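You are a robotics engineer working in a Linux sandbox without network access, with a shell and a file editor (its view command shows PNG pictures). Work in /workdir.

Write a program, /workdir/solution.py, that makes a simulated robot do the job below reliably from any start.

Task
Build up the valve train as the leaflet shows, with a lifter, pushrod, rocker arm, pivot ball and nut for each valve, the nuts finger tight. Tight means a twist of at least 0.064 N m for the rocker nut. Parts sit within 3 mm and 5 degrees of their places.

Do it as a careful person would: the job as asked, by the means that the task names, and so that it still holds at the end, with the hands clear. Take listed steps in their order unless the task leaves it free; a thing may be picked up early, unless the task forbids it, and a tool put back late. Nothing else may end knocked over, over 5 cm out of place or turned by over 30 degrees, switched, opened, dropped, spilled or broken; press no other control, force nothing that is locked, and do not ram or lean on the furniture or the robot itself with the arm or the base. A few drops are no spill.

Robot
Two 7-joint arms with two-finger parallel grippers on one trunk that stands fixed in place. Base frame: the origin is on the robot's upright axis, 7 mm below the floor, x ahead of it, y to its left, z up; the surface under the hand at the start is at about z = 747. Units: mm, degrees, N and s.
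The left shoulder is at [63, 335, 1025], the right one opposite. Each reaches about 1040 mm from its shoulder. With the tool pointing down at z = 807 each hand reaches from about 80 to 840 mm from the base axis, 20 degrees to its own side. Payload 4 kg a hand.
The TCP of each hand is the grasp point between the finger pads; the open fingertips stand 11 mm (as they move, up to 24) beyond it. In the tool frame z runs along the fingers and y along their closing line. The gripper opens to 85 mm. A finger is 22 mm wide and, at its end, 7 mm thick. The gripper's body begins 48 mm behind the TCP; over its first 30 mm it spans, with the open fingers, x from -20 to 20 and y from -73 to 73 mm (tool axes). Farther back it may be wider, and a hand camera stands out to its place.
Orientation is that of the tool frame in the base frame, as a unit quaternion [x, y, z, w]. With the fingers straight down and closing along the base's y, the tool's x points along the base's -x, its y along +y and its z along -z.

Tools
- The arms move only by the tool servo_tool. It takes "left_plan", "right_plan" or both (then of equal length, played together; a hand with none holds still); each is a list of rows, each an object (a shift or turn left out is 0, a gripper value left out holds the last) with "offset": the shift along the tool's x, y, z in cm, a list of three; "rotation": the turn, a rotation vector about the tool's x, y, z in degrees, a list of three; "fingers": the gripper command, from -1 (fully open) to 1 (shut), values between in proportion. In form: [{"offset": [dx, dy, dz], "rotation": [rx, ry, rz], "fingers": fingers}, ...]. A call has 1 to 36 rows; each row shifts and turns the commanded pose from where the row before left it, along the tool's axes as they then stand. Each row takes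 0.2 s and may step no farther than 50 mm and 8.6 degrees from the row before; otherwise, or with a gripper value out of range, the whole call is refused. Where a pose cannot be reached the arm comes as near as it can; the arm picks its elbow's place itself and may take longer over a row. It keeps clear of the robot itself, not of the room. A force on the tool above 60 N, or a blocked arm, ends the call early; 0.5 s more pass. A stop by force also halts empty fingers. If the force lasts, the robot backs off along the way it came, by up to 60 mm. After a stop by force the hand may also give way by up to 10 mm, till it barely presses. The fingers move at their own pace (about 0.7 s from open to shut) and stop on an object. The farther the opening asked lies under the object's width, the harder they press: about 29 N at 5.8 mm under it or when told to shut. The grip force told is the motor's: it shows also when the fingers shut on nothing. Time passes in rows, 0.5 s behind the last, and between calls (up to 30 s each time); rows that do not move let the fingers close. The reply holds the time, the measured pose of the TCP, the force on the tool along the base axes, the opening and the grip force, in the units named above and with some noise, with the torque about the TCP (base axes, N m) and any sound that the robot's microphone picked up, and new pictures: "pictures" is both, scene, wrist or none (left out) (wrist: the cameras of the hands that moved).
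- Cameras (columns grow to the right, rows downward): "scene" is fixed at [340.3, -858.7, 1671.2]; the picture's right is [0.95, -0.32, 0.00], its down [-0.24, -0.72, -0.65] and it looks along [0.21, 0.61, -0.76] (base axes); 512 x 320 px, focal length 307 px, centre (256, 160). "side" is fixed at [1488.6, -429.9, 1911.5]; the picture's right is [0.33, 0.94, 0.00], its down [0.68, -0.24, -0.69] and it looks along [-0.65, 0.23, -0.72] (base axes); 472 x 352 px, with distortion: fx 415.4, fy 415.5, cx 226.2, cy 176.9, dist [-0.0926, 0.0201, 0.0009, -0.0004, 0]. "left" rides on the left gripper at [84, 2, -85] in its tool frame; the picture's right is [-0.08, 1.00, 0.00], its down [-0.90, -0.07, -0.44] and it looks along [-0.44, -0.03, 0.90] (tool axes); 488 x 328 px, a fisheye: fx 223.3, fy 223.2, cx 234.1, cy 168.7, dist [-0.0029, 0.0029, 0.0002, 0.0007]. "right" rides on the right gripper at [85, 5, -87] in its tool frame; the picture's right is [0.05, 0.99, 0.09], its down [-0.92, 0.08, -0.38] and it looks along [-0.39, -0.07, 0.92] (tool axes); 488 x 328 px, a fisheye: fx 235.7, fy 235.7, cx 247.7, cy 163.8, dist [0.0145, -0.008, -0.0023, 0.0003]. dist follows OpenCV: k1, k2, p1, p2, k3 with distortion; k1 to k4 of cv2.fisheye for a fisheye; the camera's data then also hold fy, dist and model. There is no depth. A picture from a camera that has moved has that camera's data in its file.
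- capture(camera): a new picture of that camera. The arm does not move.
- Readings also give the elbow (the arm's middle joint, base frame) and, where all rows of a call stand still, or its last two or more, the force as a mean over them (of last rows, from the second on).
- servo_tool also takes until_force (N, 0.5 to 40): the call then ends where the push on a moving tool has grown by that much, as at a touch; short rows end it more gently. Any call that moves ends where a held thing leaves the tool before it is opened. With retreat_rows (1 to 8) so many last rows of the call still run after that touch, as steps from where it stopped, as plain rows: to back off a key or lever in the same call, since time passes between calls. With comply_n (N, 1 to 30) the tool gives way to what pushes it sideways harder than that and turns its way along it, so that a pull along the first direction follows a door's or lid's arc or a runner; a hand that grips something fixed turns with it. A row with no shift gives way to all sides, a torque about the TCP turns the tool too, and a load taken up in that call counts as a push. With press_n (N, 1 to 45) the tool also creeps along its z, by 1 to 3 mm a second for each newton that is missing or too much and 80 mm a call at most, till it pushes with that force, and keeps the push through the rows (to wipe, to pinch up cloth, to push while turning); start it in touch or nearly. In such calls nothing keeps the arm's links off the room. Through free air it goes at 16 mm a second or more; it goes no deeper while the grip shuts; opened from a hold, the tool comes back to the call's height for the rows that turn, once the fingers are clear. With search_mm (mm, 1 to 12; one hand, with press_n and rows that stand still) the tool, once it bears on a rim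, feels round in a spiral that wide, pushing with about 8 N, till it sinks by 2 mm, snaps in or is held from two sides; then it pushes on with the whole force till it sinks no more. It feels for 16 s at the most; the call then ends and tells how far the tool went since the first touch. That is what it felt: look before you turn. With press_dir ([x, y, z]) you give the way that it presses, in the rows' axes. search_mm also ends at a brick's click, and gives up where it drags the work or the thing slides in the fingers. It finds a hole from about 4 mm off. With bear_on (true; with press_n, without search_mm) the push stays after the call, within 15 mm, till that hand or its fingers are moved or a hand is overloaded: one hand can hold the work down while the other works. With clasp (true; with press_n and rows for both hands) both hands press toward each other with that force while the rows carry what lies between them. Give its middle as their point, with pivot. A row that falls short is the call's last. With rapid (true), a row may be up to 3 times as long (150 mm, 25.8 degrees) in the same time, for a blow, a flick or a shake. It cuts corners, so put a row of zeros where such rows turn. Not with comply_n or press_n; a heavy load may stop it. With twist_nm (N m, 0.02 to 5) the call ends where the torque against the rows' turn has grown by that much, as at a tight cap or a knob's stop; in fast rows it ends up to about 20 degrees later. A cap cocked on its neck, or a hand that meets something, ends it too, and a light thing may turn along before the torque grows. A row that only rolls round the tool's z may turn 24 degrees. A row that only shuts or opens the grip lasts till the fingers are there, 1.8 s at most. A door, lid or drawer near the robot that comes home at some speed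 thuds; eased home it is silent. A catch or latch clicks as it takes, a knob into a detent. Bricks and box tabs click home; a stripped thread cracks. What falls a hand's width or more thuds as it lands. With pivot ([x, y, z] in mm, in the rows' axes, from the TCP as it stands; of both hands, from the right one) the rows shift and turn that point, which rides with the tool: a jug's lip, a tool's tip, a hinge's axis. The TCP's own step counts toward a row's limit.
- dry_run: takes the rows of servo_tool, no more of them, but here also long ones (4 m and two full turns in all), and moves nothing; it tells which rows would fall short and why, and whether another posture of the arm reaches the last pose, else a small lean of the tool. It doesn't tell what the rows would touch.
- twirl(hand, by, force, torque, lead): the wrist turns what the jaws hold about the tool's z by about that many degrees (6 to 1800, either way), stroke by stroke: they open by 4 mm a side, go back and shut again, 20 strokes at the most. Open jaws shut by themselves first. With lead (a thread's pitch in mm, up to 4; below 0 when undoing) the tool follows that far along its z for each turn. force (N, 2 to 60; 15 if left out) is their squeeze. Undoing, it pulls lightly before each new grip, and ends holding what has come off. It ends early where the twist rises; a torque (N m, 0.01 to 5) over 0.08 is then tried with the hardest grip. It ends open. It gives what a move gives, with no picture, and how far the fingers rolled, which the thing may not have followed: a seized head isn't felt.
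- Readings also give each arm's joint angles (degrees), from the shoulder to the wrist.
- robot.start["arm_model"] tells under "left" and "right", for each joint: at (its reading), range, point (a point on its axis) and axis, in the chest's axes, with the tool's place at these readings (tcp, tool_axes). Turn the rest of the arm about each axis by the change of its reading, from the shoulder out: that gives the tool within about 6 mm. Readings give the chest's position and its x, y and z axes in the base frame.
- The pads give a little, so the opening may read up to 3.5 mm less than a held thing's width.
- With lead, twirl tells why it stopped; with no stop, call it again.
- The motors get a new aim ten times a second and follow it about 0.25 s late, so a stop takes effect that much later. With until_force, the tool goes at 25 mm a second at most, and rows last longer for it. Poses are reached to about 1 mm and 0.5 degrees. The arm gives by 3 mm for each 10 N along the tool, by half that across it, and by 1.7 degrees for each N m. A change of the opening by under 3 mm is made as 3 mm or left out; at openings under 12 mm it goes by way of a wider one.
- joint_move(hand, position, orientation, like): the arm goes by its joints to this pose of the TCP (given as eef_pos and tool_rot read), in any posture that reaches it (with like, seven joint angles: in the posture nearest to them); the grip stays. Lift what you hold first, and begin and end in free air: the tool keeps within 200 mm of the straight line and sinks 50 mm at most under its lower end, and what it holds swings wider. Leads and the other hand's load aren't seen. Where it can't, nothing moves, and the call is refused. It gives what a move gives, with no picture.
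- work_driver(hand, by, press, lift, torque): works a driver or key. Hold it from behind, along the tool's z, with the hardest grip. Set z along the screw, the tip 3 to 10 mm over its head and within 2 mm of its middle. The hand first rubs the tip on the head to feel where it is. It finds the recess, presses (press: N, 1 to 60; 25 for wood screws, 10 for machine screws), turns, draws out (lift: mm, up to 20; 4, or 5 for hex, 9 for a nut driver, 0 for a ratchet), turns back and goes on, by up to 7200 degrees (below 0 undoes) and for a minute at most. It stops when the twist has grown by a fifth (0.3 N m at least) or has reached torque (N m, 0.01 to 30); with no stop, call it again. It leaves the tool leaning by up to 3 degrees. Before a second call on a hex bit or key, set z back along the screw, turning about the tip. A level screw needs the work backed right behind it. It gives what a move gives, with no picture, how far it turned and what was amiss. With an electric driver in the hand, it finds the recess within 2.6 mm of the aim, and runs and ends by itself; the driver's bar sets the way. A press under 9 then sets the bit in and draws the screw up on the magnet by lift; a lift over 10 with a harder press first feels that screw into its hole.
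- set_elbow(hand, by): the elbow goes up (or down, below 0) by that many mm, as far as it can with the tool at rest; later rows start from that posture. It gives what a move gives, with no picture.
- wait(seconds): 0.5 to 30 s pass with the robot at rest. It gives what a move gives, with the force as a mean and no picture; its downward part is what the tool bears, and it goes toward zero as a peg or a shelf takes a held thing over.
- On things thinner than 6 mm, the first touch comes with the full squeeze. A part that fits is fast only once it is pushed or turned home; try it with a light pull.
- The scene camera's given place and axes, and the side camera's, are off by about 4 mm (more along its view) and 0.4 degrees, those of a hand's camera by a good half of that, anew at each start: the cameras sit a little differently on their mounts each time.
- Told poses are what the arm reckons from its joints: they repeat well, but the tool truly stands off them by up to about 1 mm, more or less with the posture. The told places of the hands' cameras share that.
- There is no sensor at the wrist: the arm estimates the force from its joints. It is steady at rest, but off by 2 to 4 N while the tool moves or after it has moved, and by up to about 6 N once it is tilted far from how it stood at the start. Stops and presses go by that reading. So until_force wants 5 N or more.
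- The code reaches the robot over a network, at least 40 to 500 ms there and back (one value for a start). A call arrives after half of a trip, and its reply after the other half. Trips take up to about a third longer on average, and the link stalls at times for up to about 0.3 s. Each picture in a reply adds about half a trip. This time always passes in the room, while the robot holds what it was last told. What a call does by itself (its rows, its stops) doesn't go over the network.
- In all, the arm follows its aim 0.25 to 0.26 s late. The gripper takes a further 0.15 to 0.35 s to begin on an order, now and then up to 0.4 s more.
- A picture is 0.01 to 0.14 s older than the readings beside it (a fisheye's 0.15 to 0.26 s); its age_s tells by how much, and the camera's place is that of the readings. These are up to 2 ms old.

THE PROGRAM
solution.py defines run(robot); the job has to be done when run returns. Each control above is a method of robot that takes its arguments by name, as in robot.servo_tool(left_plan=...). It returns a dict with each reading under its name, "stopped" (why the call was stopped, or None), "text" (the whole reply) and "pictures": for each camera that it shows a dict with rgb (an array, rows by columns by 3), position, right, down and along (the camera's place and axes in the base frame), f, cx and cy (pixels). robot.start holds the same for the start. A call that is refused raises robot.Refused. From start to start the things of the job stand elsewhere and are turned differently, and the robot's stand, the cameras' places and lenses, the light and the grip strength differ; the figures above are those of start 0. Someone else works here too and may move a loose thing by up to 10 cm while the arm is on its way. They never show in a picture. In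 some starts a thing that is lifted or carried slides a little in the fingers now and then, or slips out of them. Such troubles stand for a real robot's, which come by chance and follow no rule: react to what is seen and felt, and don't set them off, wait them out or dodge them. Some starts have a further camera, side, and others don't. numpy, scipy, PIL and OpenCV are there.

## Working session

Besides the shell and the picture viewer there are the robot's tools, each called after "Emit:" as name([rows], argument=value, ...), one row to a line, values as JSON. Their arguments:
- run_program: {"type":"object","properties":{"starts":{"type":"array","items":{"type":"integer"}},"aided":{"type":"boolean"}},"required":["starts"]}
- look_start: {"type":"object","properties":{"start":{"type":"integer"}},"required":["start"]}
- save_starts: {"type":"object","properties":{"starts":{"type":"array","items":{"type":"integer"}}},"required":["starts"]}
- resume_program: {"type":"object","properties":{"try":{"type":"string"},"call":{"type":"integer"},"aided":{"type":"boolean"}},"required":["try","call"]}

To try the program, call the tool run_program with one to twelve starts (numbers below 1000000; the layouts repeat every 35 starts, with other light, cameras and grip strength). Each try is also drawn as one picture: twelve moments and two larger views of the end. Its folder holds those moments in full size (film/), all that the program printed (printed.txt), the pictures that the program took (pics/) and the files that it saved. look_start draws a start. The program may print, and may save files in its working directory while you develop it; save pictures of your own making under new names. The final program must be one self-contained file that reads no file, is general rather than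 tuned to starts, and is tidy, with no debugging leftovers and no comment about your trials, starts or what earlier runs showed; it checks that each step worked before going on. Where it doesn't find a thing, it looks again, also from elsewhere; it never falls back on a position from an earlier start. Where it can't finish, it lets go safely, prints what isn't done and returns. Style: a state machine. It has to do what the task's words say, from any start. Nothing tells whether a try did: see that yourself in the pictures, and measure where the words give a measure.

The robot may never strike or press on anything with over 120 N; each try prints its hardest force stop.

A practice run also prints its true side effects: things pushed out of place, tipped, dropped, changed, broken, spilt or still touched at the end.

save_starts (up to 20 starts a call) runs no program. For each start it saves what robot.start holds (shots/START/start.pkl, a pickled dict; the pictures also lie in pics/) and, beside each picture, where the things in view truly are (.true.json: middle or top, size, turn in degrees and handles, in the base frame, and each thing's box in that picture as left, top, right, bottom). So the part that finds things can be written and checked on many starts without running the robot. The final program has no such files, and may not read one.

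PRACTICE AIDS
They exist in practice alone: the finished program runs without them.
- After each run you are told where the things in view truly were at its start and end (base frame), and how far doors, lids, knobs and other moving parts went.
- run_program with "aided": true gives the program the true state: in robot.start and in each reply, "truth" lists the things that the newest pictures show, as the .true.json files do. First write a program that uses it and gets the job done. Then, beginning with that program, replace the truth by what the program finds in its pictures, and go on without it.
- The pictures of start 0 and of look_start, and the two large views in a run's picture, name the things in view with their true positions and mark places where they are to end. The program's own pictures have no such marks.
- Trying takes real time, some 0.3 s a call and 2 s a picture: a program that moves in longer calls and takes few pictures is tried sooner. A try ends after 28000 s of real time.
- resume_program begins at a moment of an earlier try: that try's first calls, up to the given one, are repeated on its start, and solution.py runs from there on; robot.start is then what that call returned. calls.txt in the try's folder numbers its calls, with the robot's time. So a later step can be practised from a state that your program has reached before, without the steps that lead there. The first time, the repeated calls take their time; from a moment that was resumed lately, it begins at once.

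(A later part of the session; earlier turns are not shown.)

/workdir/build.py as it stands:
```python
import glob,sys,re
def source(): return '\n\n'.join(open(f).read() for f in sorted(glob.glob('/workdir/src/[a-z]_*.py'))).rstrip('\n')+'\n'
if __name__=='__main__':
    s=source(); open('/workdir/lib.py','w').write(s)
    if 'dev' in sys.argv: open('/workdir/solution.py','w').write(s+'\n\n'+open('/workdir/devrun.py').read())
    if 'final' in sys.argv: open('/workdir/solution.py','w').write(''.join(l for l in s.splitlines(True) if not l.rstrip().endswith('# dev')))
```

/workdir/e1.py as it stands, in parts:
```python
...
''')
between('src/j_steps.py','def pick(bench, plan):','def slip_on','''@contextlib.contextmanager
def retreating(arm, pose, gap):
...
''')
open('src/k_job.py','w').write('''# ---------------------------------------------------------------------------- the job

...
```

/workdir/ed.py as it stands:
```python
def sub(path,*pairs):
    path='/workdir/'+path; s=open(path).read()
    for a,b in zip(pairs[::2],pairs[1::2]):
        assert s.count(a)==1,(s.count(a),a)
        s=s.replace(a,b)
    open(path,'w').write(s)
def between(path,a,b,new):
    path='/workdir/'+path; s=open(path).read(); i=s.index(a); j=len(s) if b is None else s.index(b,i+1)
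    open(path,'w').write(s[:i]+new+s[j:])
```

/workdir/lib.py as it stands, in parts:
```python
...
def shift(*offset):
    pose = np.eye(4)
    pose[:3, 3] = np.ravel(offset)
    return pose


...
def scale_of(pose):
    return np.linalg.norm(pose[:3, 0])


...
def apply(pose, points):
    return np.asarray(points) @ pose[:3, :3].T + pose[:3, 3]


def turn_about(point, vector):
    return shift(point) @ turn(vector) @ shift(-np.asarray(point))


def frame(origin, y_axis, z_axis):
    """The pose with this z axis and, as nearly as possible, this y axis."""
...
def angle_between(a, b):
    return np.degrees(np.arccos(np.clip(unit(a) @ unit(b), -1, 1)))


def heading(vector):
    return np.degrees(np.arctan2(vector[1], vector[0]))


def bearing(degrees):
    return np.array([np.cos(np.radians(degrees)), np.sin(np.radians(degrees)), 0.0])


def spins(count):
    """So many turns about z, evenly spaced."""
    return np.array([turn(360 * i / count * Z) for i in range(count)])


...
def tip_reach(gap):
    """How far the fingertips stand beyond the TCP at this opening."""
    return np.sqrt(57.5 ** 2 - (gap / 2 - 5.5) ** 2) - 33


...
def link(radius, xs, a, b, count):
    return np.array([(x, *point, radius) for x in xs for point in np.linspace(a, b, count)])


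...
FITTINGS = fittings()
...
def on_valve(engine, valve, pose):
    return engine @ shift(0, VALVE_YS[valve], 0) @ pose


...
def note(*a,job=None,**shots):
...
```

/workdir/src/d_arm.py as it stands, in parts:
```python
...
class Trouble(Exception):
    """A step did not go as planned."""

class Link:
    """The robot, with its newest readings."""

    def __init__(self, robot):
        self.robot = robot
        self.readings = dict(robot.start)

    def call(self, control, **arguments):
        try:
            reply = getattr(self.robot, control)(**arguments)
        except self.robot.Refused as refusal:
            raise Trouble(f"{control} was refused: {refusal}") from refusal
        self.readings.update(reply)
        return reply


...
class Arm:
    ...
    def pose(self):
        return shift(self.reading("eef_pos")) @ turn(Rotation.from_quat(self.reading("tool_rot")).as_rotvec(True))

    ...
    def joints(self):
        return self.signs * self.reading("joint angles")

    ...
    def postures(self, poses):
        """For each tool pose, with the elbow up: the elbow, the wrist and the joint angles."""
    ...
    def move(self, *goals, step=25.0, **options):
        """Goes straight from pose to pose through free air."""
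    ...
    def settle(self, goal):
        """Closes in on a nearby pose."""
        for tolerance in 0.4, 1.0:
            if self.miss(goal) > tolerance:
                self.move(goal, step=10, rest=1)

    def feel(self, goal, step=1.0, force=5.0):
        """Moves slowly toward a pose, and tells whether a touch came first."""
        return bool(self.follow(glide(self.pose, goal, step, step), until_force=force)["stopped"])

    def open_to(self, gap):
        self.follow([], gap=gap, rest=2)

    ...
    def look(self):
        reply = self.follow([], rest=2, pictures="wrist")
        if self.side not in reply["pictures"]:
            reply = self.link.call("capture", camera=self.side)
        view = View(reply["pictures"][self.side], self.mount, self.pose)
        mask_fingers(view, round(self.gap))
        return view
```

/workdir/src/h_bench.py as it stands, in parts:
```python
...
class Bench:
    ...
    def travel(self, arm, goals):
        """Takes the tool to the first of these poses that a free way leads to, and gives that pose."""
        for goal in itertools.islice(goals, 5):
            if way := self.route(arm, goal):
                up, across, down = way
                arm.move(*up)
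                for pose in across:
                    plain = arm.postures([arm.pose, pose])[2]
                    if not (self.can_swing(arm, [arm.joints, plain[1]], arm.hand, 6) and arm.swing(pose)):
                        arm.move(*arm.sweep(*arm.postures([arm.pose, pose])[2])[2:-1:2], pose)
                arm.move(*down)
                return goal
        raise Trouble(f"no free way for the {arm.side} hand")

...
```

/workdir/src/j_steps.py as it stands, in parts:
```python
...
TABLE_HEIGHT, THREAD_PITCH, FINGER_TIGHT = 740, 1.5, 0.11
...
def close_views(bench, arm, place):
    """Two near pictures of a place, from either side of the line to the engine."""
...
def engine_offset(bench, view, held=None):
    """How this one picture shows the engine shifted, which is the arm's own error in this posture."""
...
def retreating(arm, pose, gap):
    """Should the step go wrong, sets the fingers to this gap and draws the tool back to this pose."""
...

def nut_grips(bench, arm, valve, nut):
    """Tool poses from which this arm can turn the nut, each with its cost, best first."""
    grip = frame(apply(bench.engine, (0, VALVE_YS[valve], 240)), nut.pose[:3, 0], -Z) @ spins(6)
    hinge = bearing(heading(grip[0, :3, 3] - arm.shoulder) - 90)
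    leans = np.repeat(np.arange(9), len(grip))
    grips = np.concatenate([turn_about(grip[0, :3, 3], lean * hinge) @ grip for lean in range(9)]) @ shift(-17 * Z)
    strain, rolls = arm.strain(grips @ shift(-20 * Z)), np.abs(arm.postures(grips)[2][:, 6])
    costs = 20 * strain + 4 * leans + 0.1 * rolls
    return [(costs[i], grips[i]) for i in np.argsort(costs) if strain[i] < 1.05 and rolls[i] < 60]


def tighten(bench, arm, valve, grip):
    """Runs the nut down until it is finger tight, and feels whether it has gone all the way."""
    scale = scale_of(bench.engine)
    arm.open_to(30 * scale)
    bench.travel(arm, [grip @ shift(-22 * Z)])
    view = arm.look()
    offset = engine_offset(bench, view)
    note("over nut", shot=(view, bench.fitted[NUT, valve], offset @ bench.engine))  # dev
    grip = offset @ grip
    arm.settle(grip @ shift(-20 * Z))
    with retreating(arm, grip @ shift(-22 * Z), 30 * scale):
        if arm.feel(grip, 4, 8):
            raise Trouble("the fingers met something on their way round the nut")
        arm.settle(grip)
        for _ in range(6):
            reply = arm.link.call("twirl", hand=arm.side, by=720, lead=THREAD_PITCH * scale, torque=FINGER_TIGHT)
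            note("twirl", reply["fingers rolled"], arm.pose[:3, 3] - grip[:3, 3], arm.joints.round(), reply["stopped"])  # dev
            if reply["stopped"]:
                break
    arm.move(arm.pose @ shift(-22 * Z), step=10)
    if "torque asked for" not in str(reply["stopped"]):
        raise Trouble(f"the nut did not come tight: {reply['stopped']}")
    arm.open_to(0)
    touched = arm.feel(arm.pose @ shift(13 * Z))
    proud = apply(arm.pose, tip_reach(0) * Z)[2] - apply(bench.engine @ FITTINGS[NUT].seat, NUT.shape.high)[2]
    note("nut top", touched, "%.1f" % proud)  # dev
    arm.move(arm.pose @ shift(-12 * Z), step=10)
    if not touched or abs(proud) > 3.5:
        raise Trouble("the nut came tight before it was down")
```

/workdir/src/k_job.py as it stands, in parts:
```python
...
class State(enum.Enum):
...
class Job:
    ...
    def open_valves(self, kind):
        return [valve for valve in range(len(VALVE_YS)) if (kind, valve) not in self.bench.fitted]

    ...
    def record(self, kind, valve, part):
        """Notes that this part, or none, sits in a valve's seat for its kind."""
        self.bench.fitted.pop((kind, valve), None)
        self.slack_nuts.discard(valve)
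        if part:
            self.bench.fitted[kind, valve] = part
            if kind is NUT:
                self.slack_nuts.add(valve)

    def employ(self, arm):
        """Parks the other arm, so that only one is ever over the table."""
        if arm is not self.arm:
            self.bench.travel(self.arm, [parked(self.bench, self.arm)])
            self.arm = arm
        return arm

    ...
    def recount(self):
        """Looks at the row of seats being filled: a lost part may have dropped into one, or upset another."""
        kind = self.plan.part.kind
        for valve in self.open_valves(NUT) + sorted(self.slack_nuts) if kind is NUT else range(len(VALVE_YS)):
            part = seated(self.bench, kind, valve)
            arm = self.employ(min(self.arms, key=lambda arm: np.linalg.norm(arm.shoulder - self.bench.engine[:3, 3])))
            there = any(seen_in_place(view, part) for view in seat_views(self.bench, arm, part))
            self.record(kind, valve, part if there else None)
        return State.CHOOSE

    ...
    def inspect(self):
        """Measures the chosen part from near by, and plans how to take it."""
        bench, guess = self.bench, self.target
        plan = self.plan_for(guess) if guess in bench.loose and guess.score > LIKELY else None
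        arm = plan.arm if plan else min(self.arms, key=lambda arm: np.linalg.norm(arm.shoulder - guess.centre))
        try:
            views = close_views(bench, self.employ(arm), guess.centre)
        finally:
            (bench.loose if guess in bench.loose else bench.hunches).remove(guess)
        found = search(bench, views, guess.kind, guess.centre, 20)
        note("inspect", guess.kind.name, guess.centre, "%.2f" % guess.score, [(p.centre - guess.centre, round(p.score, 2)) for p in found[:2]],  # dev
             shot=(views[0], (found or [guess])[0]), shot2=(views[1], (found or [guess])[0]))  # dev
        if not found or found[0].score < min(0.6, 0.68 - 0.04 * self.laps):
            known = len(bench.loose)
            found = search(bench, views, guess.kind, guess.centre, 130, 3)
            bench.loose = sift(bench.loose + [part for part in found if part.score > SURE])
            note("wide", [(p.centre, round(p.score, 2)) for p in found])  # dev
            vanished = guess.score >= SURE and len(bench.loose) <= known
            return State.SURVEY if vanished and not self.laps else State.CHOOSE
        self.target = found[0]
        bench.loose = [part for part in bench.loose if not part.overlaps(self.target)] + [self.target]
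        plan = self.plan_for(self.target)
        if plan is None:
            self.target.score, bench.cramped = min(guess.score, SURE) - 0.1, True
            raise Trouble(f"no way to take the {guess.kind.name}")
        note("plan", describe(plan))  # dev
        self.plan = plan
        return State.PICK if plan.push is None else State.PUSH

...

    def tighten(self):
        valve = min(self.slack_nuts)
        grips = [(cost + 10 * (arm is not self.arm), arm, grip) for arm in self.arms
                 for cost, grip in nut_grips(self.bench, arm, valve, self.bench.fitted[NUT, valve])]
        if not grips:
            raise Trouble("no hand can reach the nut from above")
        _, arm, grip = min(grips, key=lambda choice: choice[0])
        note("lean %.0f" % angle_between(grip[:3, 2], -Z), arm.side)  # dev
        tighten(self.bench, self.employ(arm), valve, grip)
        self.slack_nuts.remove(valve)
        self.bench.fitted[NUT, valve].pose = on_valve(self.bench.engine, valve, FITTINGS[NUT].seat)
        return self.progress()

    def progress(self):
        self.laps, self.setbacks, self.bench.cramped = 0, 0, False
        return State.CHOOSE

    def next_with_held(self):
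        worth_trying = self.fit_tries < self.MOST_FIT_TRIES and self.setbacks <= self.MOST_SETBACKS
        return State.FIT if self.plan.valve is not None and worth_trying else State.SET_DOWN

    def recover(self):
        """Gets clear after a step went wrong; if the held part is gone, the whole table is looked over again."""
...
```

```bash
cd /workdir && python - <<'EOF'
from ed import *
sub('src/d_arm.py','''class Link:''','''class NoWay(Trouble):
    """No free way leads where the hand should go."""


class Link:''')
sub('src/h_bench.py','raise Trouble(f"no free way','raise NoWay(f"no free way')
between('src/j_steps.py','def nut_grips',None,'''def nut_grips(arm, nut):
    """Tool poses from which this arm can turn the nut, each with its cost, best first."""
    grip = frame(nut.centre + 3 * Z, nut.pose[:3, 0], -Z) @ spins(6)
    hinge = bearing(heading(nut.centre - arm.shoulder) - 90)
    leans = np.repeat(np.arange(9), len(grip))
    grips = np.concatenate([turn_about(grip[0, :3, 3], lean * hinge) @ grip for lean in range(9)]) @ shift(-17 * Z)
    strain, rolls = arm.strain(grips @ shift(-20 * Z)), np.abs(arm.postures(grips)[2][:, 6])
    costs = 20 * strain + 4 * leans + 0.1 * rolls
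    return [(costs[i], grips[i]) for i in np.argsort(costs) if strain[i] < 1.05 and rolls[i] < 60]


def run_down(bench, arm, grip):
    """Turns a nut down its stud from this tool pose, and tells whether it came finger tight."""
    scale = scale_of(bench.engine)
    arm.open_to(30 * scale)
    bench.travel(arm, [grip @ shift(-22 * Z)])
    grip = engine_offset(bench, arm.look()) @ grip
    above = grip @ shift(-20 * Z)
    arm.settle(above)
    with retreating(arm, above, 30 * scale):
        if arm.feel(grip, 4, 8):
            raise Trouble("the fingers met something on their way round the nut")
        arm.settle(grip)
        for _ in range(6):
            reply = arm.link.call("twirl", hand=arm.side, by=720, lead=THREAD_PITCH * scale, torque=FINGER_TIGHT)
            note("twirl", reply["fingers rolled"], arm.pose[:3, 3] - grip[:3, 3], arm.joints.round(), reply["stopped"])  # dev
            if reply["stopped"]:
                break
    arm.move(shift((above - arm.pose)[:3, 3]) @ arm.pose, step=10)
    return "torque asked for" in str(reply["stopped"])


def feel_top(arm, seat):
    """How far the shut fingers feel the top of a nut above where it is when the nut is on this seat."""
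    def proud():
        return apply(arm.pose, tip_reach(0) * Z)[2] - apply(seat, NUT.shape.high)[2]

    arm.open_to(0)
    above = arm.pose
    arm.feel(above @ shift((proud() + 7) * Z))
    height = proud()
    note("nut top", "%.1f" % height)  # dev
    arm.move(above, step=10)
    return height
''')
between('src/k_job.py','    def tighten','    def progress','''    def tighten(self):
        """Turns a nut finger tight, and feels whether it has gone all the way down."""
        valve = min(self.slack_nuts)
        nut, seat = self.bench.fitted[NUT, valve], on_valve(self.bench.engine, valve, FITTINGS[NUT].seat)
        grips = [(cost + 10 * (arm is not self.arm), arm, grip)
                 for arm in self.arms for cost, grip in nut_grips(arm, nut)]
        if not grips:
            raise Trouble("no hand can reach the nut from above")
        _, arm, grip = min(grips, key=lambda choice: choice[0])
        note("lean %.0f" % angle_between(grip[:3, 2], -Z), arm.side)  # dev
        tight = run_down(self.bench, self.employ(arm), grip)
        proud = feel_top(arm, seat)
        nut.pose = shift(max(proud, 0) * Z) @ seat
        if proud < -5:
            self.record(NUT, valve, None)
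            raise Trouble("there is no nut on the stud")
        if proud > 3 or not tight:
            raise Trouble("the nut is not down and tight")
        self.slack_nuts.remove(valve)
        return self.progress()

''')
sub('src/k_job.py','self.open_valves(NUT) + sorted(self.slack_nuts) if','self.open_valves(NUT) if','''            views = close_views(bench, self.employ(arm), guess.centre)
''','''            views = close_views(bench, self.employ(arm), guess.centre)
        except NoWay:
            if guess in bench.loose:
                raise
            return State.CHOOSE
''','''        self.slack_nuts.discard(valve)
        if part:''','''        self.slack_nuts.discard(valve if kind is NUT else None)
        if part:''')
EOF
python build.py dev; grep -E "CHOOSE" runs/020_start34/out.txt | awk '$1>500&&$1<530'; grep -c . runs/020_start34/calls.txt; sed -n 1,3p runs/020_start34/calls.txt | cut -c1-100;  tail -2 runs/020_start34/calls.txt | cut -c1-100
```

```text
 516 1156  86  CHOOSE
 522 1201 117  CHOOSE
 527 1213 122  CHOOSE
1183
1 6.9 s joint_move
2 11.2 s joint_move
3 19.6 s joint_move
1182 2808.7 s joint_move
1183 2809.5 s servo_tool
```

```bash
cd /workdir && ls && wc -l src/*.py devrun.py && cat build.py && cat resume.txt 2>/dev/null; ls inject.json
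```

```text
R.txt
__pycache__
build.py
cache
calib.pkl
calib2.pkl
cl.py
coarse.pkl
collect.py
crop.py
devlog.py
devrun.py
dv.py
e1.py
ed.py
k1.py
layouts.txt
lg.sh
lib.py
m1.py
m2.py
m3.py
m4.py
m5.py
m6.py
mont.py
ms.py
pics
runs
sh.py
shots
show.py
solution.py
src
src_bak1
src_bak2
start0
t1.py
t10.py
t11.py
t12.py
t13.py
t14.py
t15.py
t16.py
t17.py
t18.py
t19.py
t2.py
t20.py
t21.py
t22.py
t23.py
t24.py
t25.py
t26.py
t27.py
t28.py
t29.py
t3.py
t30.py
t31.py
t32.py
t33.py
t34.py
t4.py
t5.py
t6.py
t7.py
t8.py
t9.py
tr.sh
tt.py
up.py
v
xp.py
   195 src/a_geometry.py
   110 src/b_shapes.py
   267 src/c_vision.py
   212 src/d_arm.py
   148 src/e_ground.py
   132 src/f_parts.py
   281 src/g_finding.py
   139 src/h_bench.py
   230 src/i_planning.py
   400 src/j_steps.py
   277 src/k_job.py
    77 devrun.py
  2468 total
import glob,sys,re
def source(): return '\n\n'.join(open(f).read() for f in sorted(glob.glob('/workdir/src/[a-z]_*.py'))).rstrip('\n')+'\n'
if __name__=='__main__':
    s=source(); open('/workdir/lib.py','w').write(s)
    if 'dev' in sys.argv: open('/workdir/solution.py','w').write(s+'\n\n'+open('/workdir/devrun.py').read())
    if 'final' in sys.argv: open('/workdir/solution.py','w').write(''.join(l for l in s.splitlines(True) if not l.rstrip().endswith('# dev')))ls: cannot access 'inject.json': No such file or directory
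```

```bash
cd /workdir && cat src/k_job.py && cat devrun.py
```

```text
# ---------------------------------------------------------------------------- the job


class State(enum.Enum):
    LOCATE = enum.auto()
    SURVEY = enum.auto()
    RECOUNT = enum.auto()
    CHOOSE = enum.auto()
    INSPECT = enum.auto()
    PUSH = enum.auto()
    PICK = enum.auto()
    SET_DOWN = enum.auto()
    FIT = enum.auto()
    VERIFY = enum.auto()
    REGRIP = enum.auto()
    TIGHTEN = enum.auto()
    RECOVER = enum.auto()
    FINISH = enum.auto()
    END = enum.auto()


class Job:
    """The state machine: each state is a method that gives the next state."""

    MOST_LAPS, MOST_FIT_TRIES, MOST_SETBACKS = 6, 4, 12

    def __init__(self, robot):
        self.link = Link(robot)
        self.arms = [Arm(self.link, side) for side in ("right", "left")]
        self.bench = self.target = self.plan = None
        self.views = [View(robot.start["pictures"]["scene"], Mount()), *(arm.first_view for arm in self.arms)]
        self.laps = self.setbacks = self.fit_tries = 0
        self.slack_nuts = set()

    def run(self, state=State.LOCATE):
        while state is not State.END:
            try:
                note(state.name, job=self)  # dev
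                state = getattr(self, state.name.lower())()
            except Trouble as trouble:
                print(f"{state.name}: {trouble}")
                self.setbacks += 1
                state = State.RECOVER if self.setbacks <= self.MOST_SETBACKS + 3 else State.FINISH

    def open_valves(self, kind):
        return [valve for valve in range(len(VALVE_YS)) if (kind, valve) not in self.bench.fitted]

    def wanted(self):
        return {kind: len(self.open_valves(kind)) for kind in KINDS if self.open_valves(kind)}

    def record(self, kind, valve, part):
        """Notes that this part, or none, sits in a valve's seat for its kind."""
        self.bench.fitted.pop((kind, valve), None)
        self.slack_nuts.discard(valve if kind is NUT else None)
        if part:
            self.bench.fitted[kind, valve] = part
            if kind is NUT:
                self.slack_nuts.add(valve)

    def employ(self, arm):
        """Parks the other arm, so that only one is ever over the table."""
        if arm is not self.arm:
            self.bench.travel(self.arm, [parked(self.bench, self.arm)])
            self.arm = arm
        return arm

    def plan_for(self, part):
        for planner in functools.partial(direct_plan, valves=self.open_valves(part.kind)), shifting_plan, pushing_plan:
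            plans = [plan for arm in self.arms if (plan := planner(self.bench, arm, part))]
            if plans:
                return min(plans, key=lambda plan: plan.cost + 8 * (plan.arm is not self.arm))
        return None

    def locate(self):
        """Finds the engine roughly in the pictures at hand."""
        self.bench = Bench(spot_engine(self.views, TABLE_HEIGHT)[0])
        for arm in self.arms:
            arm.swing(parked(self.bench, arm))
        return State.SURVEY

    def survey(self):
        """Looks over the whole table for the engine, the trays and the parts still wanted."""
        bench = self.bench
        views = [view for arm in self.arms for view in tour(bench, self.employ(arm), self.laps)]
        self.laps += 1
        if bench.table is None:
            self.views = self.views[:3] + views[self.laps % 3::3]
            views += [arm.first_view for arm in self.arms]
            measure_bench(bench, views)
        elif len(trays := find_trays(views, bench.engine)) >= len(bench.table.trays):
            bench.table.trays = trays
        take_stock(bench, views, self.wanted())
        return State.RECOUNT if self.setbacks and self.plan else State.CHOOSE

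    def recount(self):
        """Looks at the row of seats being filled: a lost part may have dropped into one, or upset another."""
        kind = self.plan.part.kind
        for valve in self.open_valves(NUT) if kind is NUT else range(len(VALVE_YS)):
            part = seated(self.bench, kind, valve)
            arm = self.employ(min(self.arms, key=lambda arm: np.linalg.norm(arm.shoulder - self.bench.engine[:3, 3])))
            there = any(seen_in_place(view, part) for view in seat_views(self.bench, arm, part))
            self.record(kind, valve, part if there else None)
        return State.CHOOSE

    def choose(self):
        """Picks what comes next, in the leaflet's order."""
        if self.setbacks > self.MOST_SETBACKS or not (self.wanted() or self.slack_nuts):
            return State.FINISH
        if self.slack_nuts:
            return State.TIGHTEN
        parts = of_kind(next(iter(self.wanted())), self.bench.loose + self.bench.hunches)
        if not parts:
            return State.SURVEY if self.laps < self.MOST_LAPS else State.FINISH
        self.target = max(parts, key=lambda part: (min(part.score, SURE), part is self.target, abs(part.centre[1])))
        return State.INSPECT

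    def inspect(self):
        """Measures the chosen part from near by, and plans how to take it."""
        bench, guess = self.bench, self.target
        plan = self.plan_for(guess) if guess in bench.loose and guess.score > LIKELY else None
        arm = plan.arm if plan else min(self.arms, key=lambda arm: np.linalg.norm(arm.shoulder - guess.centre))
        try:
            views = close_views(bench, self.employ(arm), guess.centre)
        except NoWay:
            if guess in bench.loose:
                raise
            return State.CHOOSE
        finally:
            (bench.loose if guess in bench.loose else bench.hunches).remove(guess)
        found = search(bench, views, guess.kind, guess.centre, 20)
        note("inspect", guess.kind.name, guess.centre, "%.2f" % guess.score, [(p.centre - guess.centre, round(p.score, 2)) for p in found[:2]],  # dev
             shot=(views[0], (found or [guess])[0]), shot2=(views[1], (found or [guess])[0]))  # dev
        if not found or found[0].score < min(0.6, 0.68 - 0.04 * self.laps):
            known = len(bench.loose)
            found = search(bench, views, guess.kind, guess.centre, 130, 3)
            bench.loose = sift(bench.loose + [part for part in found if part.score > SURE])
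            note("wide", [(p.centre, round(p.score, 2)) for p in found])  # dev
            vanished = guess.score >= SURE and len(bench.loose) <= known
            return State.SURVEY if vanished and not self.laps else State.CHOOSE
        self.target = found[0]
        bench.loose = [part for part in bench.loose if not part.overlaps(self.target)] + [self.target]
        plan = self.plan_for(self.target)
        if plan is None:
            self.target.score, bench.cramped = min(guess.score, SURE) - 0.1, True
            raise Trouble(f"no way to take the {guess.kind.name}")
        note("plan", describe(plan))  # dev
        self.plan = plan
        return State.PICK if plan.push is None else State.PUSH

    def push(self):
        """Pushes a part out of a place that leaves the fingers no room."""
        self.employ(self.plan.arm)
        push_aside(self.bench, aim(self.bench, self.plan))
        self.target.pose = shift(self.plan.push) @ self.target.pose
        self.setbacks += 1
        return State.CHOOSE

    def pick(self):
        self.employ(self.plan.arm)
        take(self.bench, aim(self.bench, self.plan))
        self.bench.loose.remove(self.target)
        self.fit_tries = 0
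        lift(self.bench, self.plan)
        inject(self)  # dev
        return State.SET_DOWN if self.plan.valve is None else State.FIT

    def set_down(self):
        """Lays the held part where it can be taken afresh."""
        kind = self.arm.held.kind
        seats = [seated(self.bench, kind, valve).centre for valve in self.open_valves(kind)]
        taker = min(self.arms, key=lambda arm: np.linalg.norm(seats - arm.shoulder, axis=1).min())
        self.target = set_down(self.bench, self.arm, taker)
        self.bench.loose.append(self.target)
        back_off(self.bench, self.arm)
        self.setbacks += 1
        return State.CHOOSE

    def fit(self):
        self.fit_tries += 1
        part = fit(self.bench, self.arm, self.plan.valve, self.plan.width, upset=self.fit_tries > 1)
        self.plan = replace(self.plan, part=part, tool=self.arm.pose, opening=round(self.arm.gap))
        self.target = seated(self.bench, part.kind, self.plan.valve)
        if part.kind is NUT:
            self.target.pose = self.target.pose @ turn(heading((inverse(self.target.pose) @ part.pose)[:3, 0]) * Z)
        self.record(part.kind, self.plan.valve, self.target)
        return State.VERIFY

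    def verify(self):
        """Looks whether the part just put on sits right; a nut that stays doubtful is judged by tightening it."""
        part = self.target
        with contextlib.suppress(Trouble):
            back_off(self.bench, self.arm)
        if any(seen_in_place(view, part) for view in seat_views(self.bench, self.arm, part)):
            return self.progress()
        print(f"VERIFY: the {part.kind.name} does not show in its place")
        self.setbacks += 1
        return State.CHOOSE if part.kind is NUT and self.fit_tries > 1 else State.REGRIP

    def regrip(self):
        """Takes a part that has not gone home again where it was let go."""
        plan, stations = self.plan, FITTINGS[self.target.kind].stations
        self.arm.open_to(plan.opening)
        try:
            self.bench.travel(self.arm, [plan.over()])
            take(self.bench, plan)
        except Trouble as trouble:
            print(f"REGRIP: {trouble}")
            return State.SURVEY
        finally:
            self.record(self.target.kind, plan.valve, None)
        self.arm.move(shift((stations[0] - stations[-1])[2, 3] * Z) @ self.arm.pose, step=4)
        return self.next_with_held()

    def tighten(self):
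        """Turns a nut finger tight, and feels whether it has gone all the way down."""
        valve = min(self.slack_nuts)
        nut, seat = self.bench.fitted[NUT, valve], on_valve(self.bench.engine, valve, FITTINGS[NUT].seat)
        grips = [(cost + 10 * (arm is not self.arm), arm, grip)
                 for arm in self.arms for cost, grip in nut_grips(arm, nut)]
        if not grips:
            raise Trouble("no hand can reach the nut from above")
        _, arm, grip = min(grips, key=lambda choice: choice[0])
        note("lean %.0f" % angle_between(grip[:3, 2], -Z), arm.side)  # dev
        tight = run_down(self.bench, self.employ(arm), grip)
        proud = feel_top(arm, seat)
        nut.pose = shift(max(proud, 0) * Z) @ seat
        if proud < -5:
            self.record(NUT, valve, None)
            raise Trouble("there is no nut on the stud")
        if proud > 3 or not tight:
            raise Trouble("the nut is not down and tight")
        self.slack_nuts.remove(valve)
        return self.progress()

    def progress(self):
        self.laps, self.setbacks, self.bench.cramped = 0, 0, False
        return State.CHOOSE

    def next_with_held(self):
        worth_trying = self.fit_tries < self.MOST_FIT_TRIES and self.setbacks <= self.MOST_SETBACKS
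        return State.FIT if self.plan.valve is not None and worth_trying else State.SET_DOWN

    def recover(self):
        """Gets clear after a step went wrong; if the held part is gone, the whole table is looked over again."""
        arm, lost = self.arm, False
        if arm.held:
            arm.open_to(0)
            if lost := not grips_width(arm, self.plan.width):
                let_go(arm, max(arm.gap, self.plan.width))
        with contextlib.suppress(Trouble):
            back_off(self.bench, arm)
        if self.bench.table is None:
            return State.LOCATE if self.laps < self.MOST_LAPS else State.FINISH
        if arm.held:
            return self.next_with_held()
        return State.SURVEY if lost or self.setbacks % 4 == 0 else State.CHOOSE

    def finish(self):
        """Lets go of what is held, clears the hands and tells what is left undone."""
        arm = self.arm
        with contextlib.suppress(Trouble):
            if arm.held:
                arm.feel(shift((self.bench.table_z - arm.pose[2, 3]) * Z) @ arm.pose, 4, 8)
                let_go(arm, arm.gap)
                back_off(self.bench, arm)
        with contextlib.suppress(Trouble):
            self.bench.travel(arm, [parked(self.bench, arm)])
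        for kind, count in self.wanted().items():
            print(f"Not done: {count} x {kind.name} not put on")
        for valve in self.slack_nuts:
            print(f"Not done: the nut of valve {valve + 1} is not tight")
        return State.END


def run(robot):
    Job(robot).run()
"""dev harness, appended to the library in solution.py"""
import sys,time,pickle,traceback,glob,os
sys.path.insert(0,'/workdir')
import devlog
cv2.setNumThreads(1)
ROBOT=None
def describe(pl):
    if pl is None: return '-'
    return '%s c%.0f p%+.0f r%.0f w%.0f o%d v%s'%(pl.arm.side[0],pl.cost,np.sign(pl.tool[2,0])*angle_between(pl.tool[:3,2],-Z),90-angle_between(pl.tool[:3,1],Z),pl.width,pl.opening-pl.width,pl.valve)+('' if pl.push is None else ' push %s'%pl.push.round())
def inject(job):
    """drop tests: config in /workdir/inject.json, by kind -> how many of the picks are dropped"""
    import json
    if ROBOT is None or not os.path.exists('/workdir/inject.json'): return
    cfg=json.load(open('/workdir/inject.json')); arm=job.arm; k=arm.held.kind; done=inject.__dict__.setdefault('done',{})
    key=(k.name,len(job.open_valves(k)))
    if key in done or key[1] not in cfg.get(k.name,[]): return
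    done[key]=1; rng=np.random.default_rng(int(abs(arm.pose[0,3])*10)+cfg.get('seed',0))
    for _ in range(30):
        to=unit((job.bench.engine-arm.pose)[:3,3]*(1,1,0))
        goal=shift(rng.uniform(-50,50,3)*(1,1,0)+40*to+rng.uniform(20,60)*Z)@arm.pose
        if arm.strain(goal)[0]<.9 and job.bench.route(arm,goal) and distance_from(*job.bench.table.top,goal[None,:3,3]*(1,1,0)+job.bench.table_z*Z)[0]<-70: break
    else: return
    job.bench.travel(arm,[goal]); note('INJECT drop',k.name,arm.pose[:3,3])
    arm.follow(glide(arm.pose,shift(rng.uniform(-8,8,3))@arm.pose,2),gap=min(arm.gap+25,85),rest=2)
    raise Trouble('injected drop')
def pk(p): return None if p is None else (KINDS.index(p.kind),p.pose,p.score)
def every(b): return b.loose+b.hunches+list(b.fitted.values())
def unpk(p): return None if p is None else Part(KINDS[p[0]],p[1],p[2])
def note(*a,job=None,**shots):
    if ROBOT is None:
        if os.environ.get('NOTE'): print('   ',*a)
        return
    print('%4d %4.0f %3.0f'%(ROBOT.n,ROBOT.t,time.process_time()),'' if job else '    ',*a)
    def put(**d): pickle.dump(dict(d,n=ROBOT.n),SHOTS); SHOTS.flush()
    for s in shots.values():
        v=s[0]; pic=dict(v.picture,rgb=cv2.imencode('.png',np.ascontiguousarray(v.picture['rgb']))[1])
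        put(tag=a[0],pic=pic,tool=v.tool,err=v.mount.error,wood=v.mount.wood,clear=cv2.imencode('.png',v.clear)[1],part=pk(s[1]),engine=s[2] if len(s)>2 else None)
    if job and job.bench and job.bench.table:
        b=job.bench; t=b.table; pl=job.plan
        if getattr(t,'dumped',None) is not t.trays:
            t.dumped=t.trays; put(tag='table',engine=t.engine,trays=[(TRAYS.index(s),p) for s,p in t.trays],top=(t.top[0].corners,t.top[1]),relief=vars(t.clutter[0]))
        put(tag='state',state=a[0],engine=b.engine,loose=[pk(p) for p in b.loose],hunches=[pk(p) for p in b.hunches],prints=b.fingerprints,fitted={(KINDS.index(k),v):pk(p) for (k,v),p in b.fitted.items()},held=pk(job.arm.held),arm=job.arm.side,
            mounts={x.side:(x.mount.error,x.mount.wood) for x in job.arms},target=every(b).index(job.target) if job.target in every(b) else None,
            plan=pl and dict(vars(pl),arm=pl.arm.side,part=pk(pl.part)),simple={k:v for k,v in vars(job).items() if isinstance(v,(int,float,set))})
def records(path):
    out=[]
    with open(path+'/shots.pkl','rb') as f:
        while True:
            try: out.append(pickle.load(f))
            except EOFError: return out
class Still:
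    def __init__(s,d): s.start=d
def restore(path,n,state=None):
    """the job as it was at the last state change up to call n"""
    L=devlog.read(path+'/log.pkl',1); R=records(path); job=Job(Still(L[0][2]))
    t=[r for r in R if r['tag']=='table' and r['n']<=n][-1]; s=[r for r in R if r['tag']=='state' and r['n']<=n and state in(None,r['state'])][-1]
    for e in L[:n+1]: job.link.readings.update({k:v for k,v in e[2].items() if k!='pictures'})
    b=job.bench=Bench(s['engine']); tb=b.table=Table.__new__(Table); rel=Relief.__new__(Relief); vars(rel).update(t['relief'])
    tb.engine=t['engine']; tb.trays=[(TRAYS[i],p) for i,p in t['trays']]; tb.top=Shape([t['top'][0]]),t['top'][1]; tb.clutter=rel,t['engine']
    b.loose=[unpk(p) for p in s['loose']]; b.fitted={(KINDS[k],v):unpk(p) for (k,v),p in s['fitted'].items()}
    b.hunches=[unpk(p) for p in s.get('hunches',[])]; b.fingerprints=s.get('prints',[])
    A={a.side:a for a in job.arms}; job.arm=A[s['arm']]; job.arm.held=unpk(s['held']); vars(job).update(s['simple'])
    for h,(e,w) in s['mounts'].items(): A[h].mount.correct(e); A[h].mount.wood=w
    job.target=None if s['target'] is None else every(b)[s['target']]
    if s['plan']: job.plan=Plan(**dict(s['plan'],arm=A[s['plan']['arm']],part=job.target or unpk(s['plan']['part'])))
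    return job,State[s['state']],L[:n+1]
def run(robot):
    global ROBOT,SHOTS
    out=sys.stdout; sys.stdout=open('out.txt','w',buffering=1); np.set_printoptions(precision=1,suppress=True,linewidth=250,legacy='1.25')
    SHOTS=open('shots.pkl','wb')
    try:
        if robot.start['time_s']>0:
            path,n,*mode=open('/workdir/resume.txt').read().split(); job,state,L=restore('/workdir/runs/'+path,int(n))
            ROBOT=job.link.robot=devlog.Logged(robot,devlog.read('/workdir/runs/'+path+'/log.pkl',0)[:int(n)+1]); job.link.readings.update(robot.start); job.setbacks=min(job.setbacks,1); job.laps=0; state=State[mode[0]] if mode else state; job.run(state)
        else: ROBOT=devlog.Logged(robot); Job(ROBOT).run()
    except Exception: traceback.print_exc(file=sys.stdout)
    sys.stdout=out
```

```bash
cd /workdir && echo "020_start34 516" > resume.txt && ls runs | tail -20 && ./lg.sh 020_start34 500 560 200 2>&1 | tail -50; cat lg.sh tr.sh
```

```text
018_start20
018_start22
018_start23
018_start24
019_start11
019_start13
019_start18
019_start2
019_start21
019_start25
019_start28
019_start30
019_start32
019_start9
020_start1
020_start13
020_start30
020_start34
020_start6
020_start8
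./lg.sh: line 3: printf: 020_start34: invalid octal number
awk: fatal: cannot open file `/workdir/runs/016_start020_start34/out.txt' for reading: No such file or directory
#!/bin/bash
# lg.sh run:start n0 n1 : the log between two calls
r=${1%:*}; s=${1#*:}; awk -v a=$2 -v b=$3 '/^ *[0-9]/{n=$1} n>=a&&n<=b' /workdir/runs/$(printf %03d $r)_start$s/out.txt | grep -vE "CHOOSE$|over seat|engine offset|over nut|INSPECT$|PICK$|FIT$|VERIFY$" | sed -E 's/^ *([0-9]+) +[0-9]+ +[0-9]+ +/\1 /; s/array//g; s/ +/ /g' | cut -c1-${4:-150}
#!/bin/bash
# tr.sh run : trouble lines of each start
for d in $(ls -dv /workdir/runs/$(printf %03d $1)_start*); do echo "== ${d##*start} $(grep -E '^ *[0-9]' $d/out.txt | tail -1 | cut -c1-14) tight: $(grep 'nut top' $d/out.txt | awk '{printf "%s ",$NF}') setdowns: $(grep -c ' SET_DOWN' $d/out.txt)"; awk '/^ *[0-9]/{n=$1} /^[A-Z_]+:|Error|^  File/{print "  ",n,substr($0,1,'${2:-130}')} /Not done/{s=s substr($0,10)} END{if(s)print "   ND",s}' $d/out.txt; done
```

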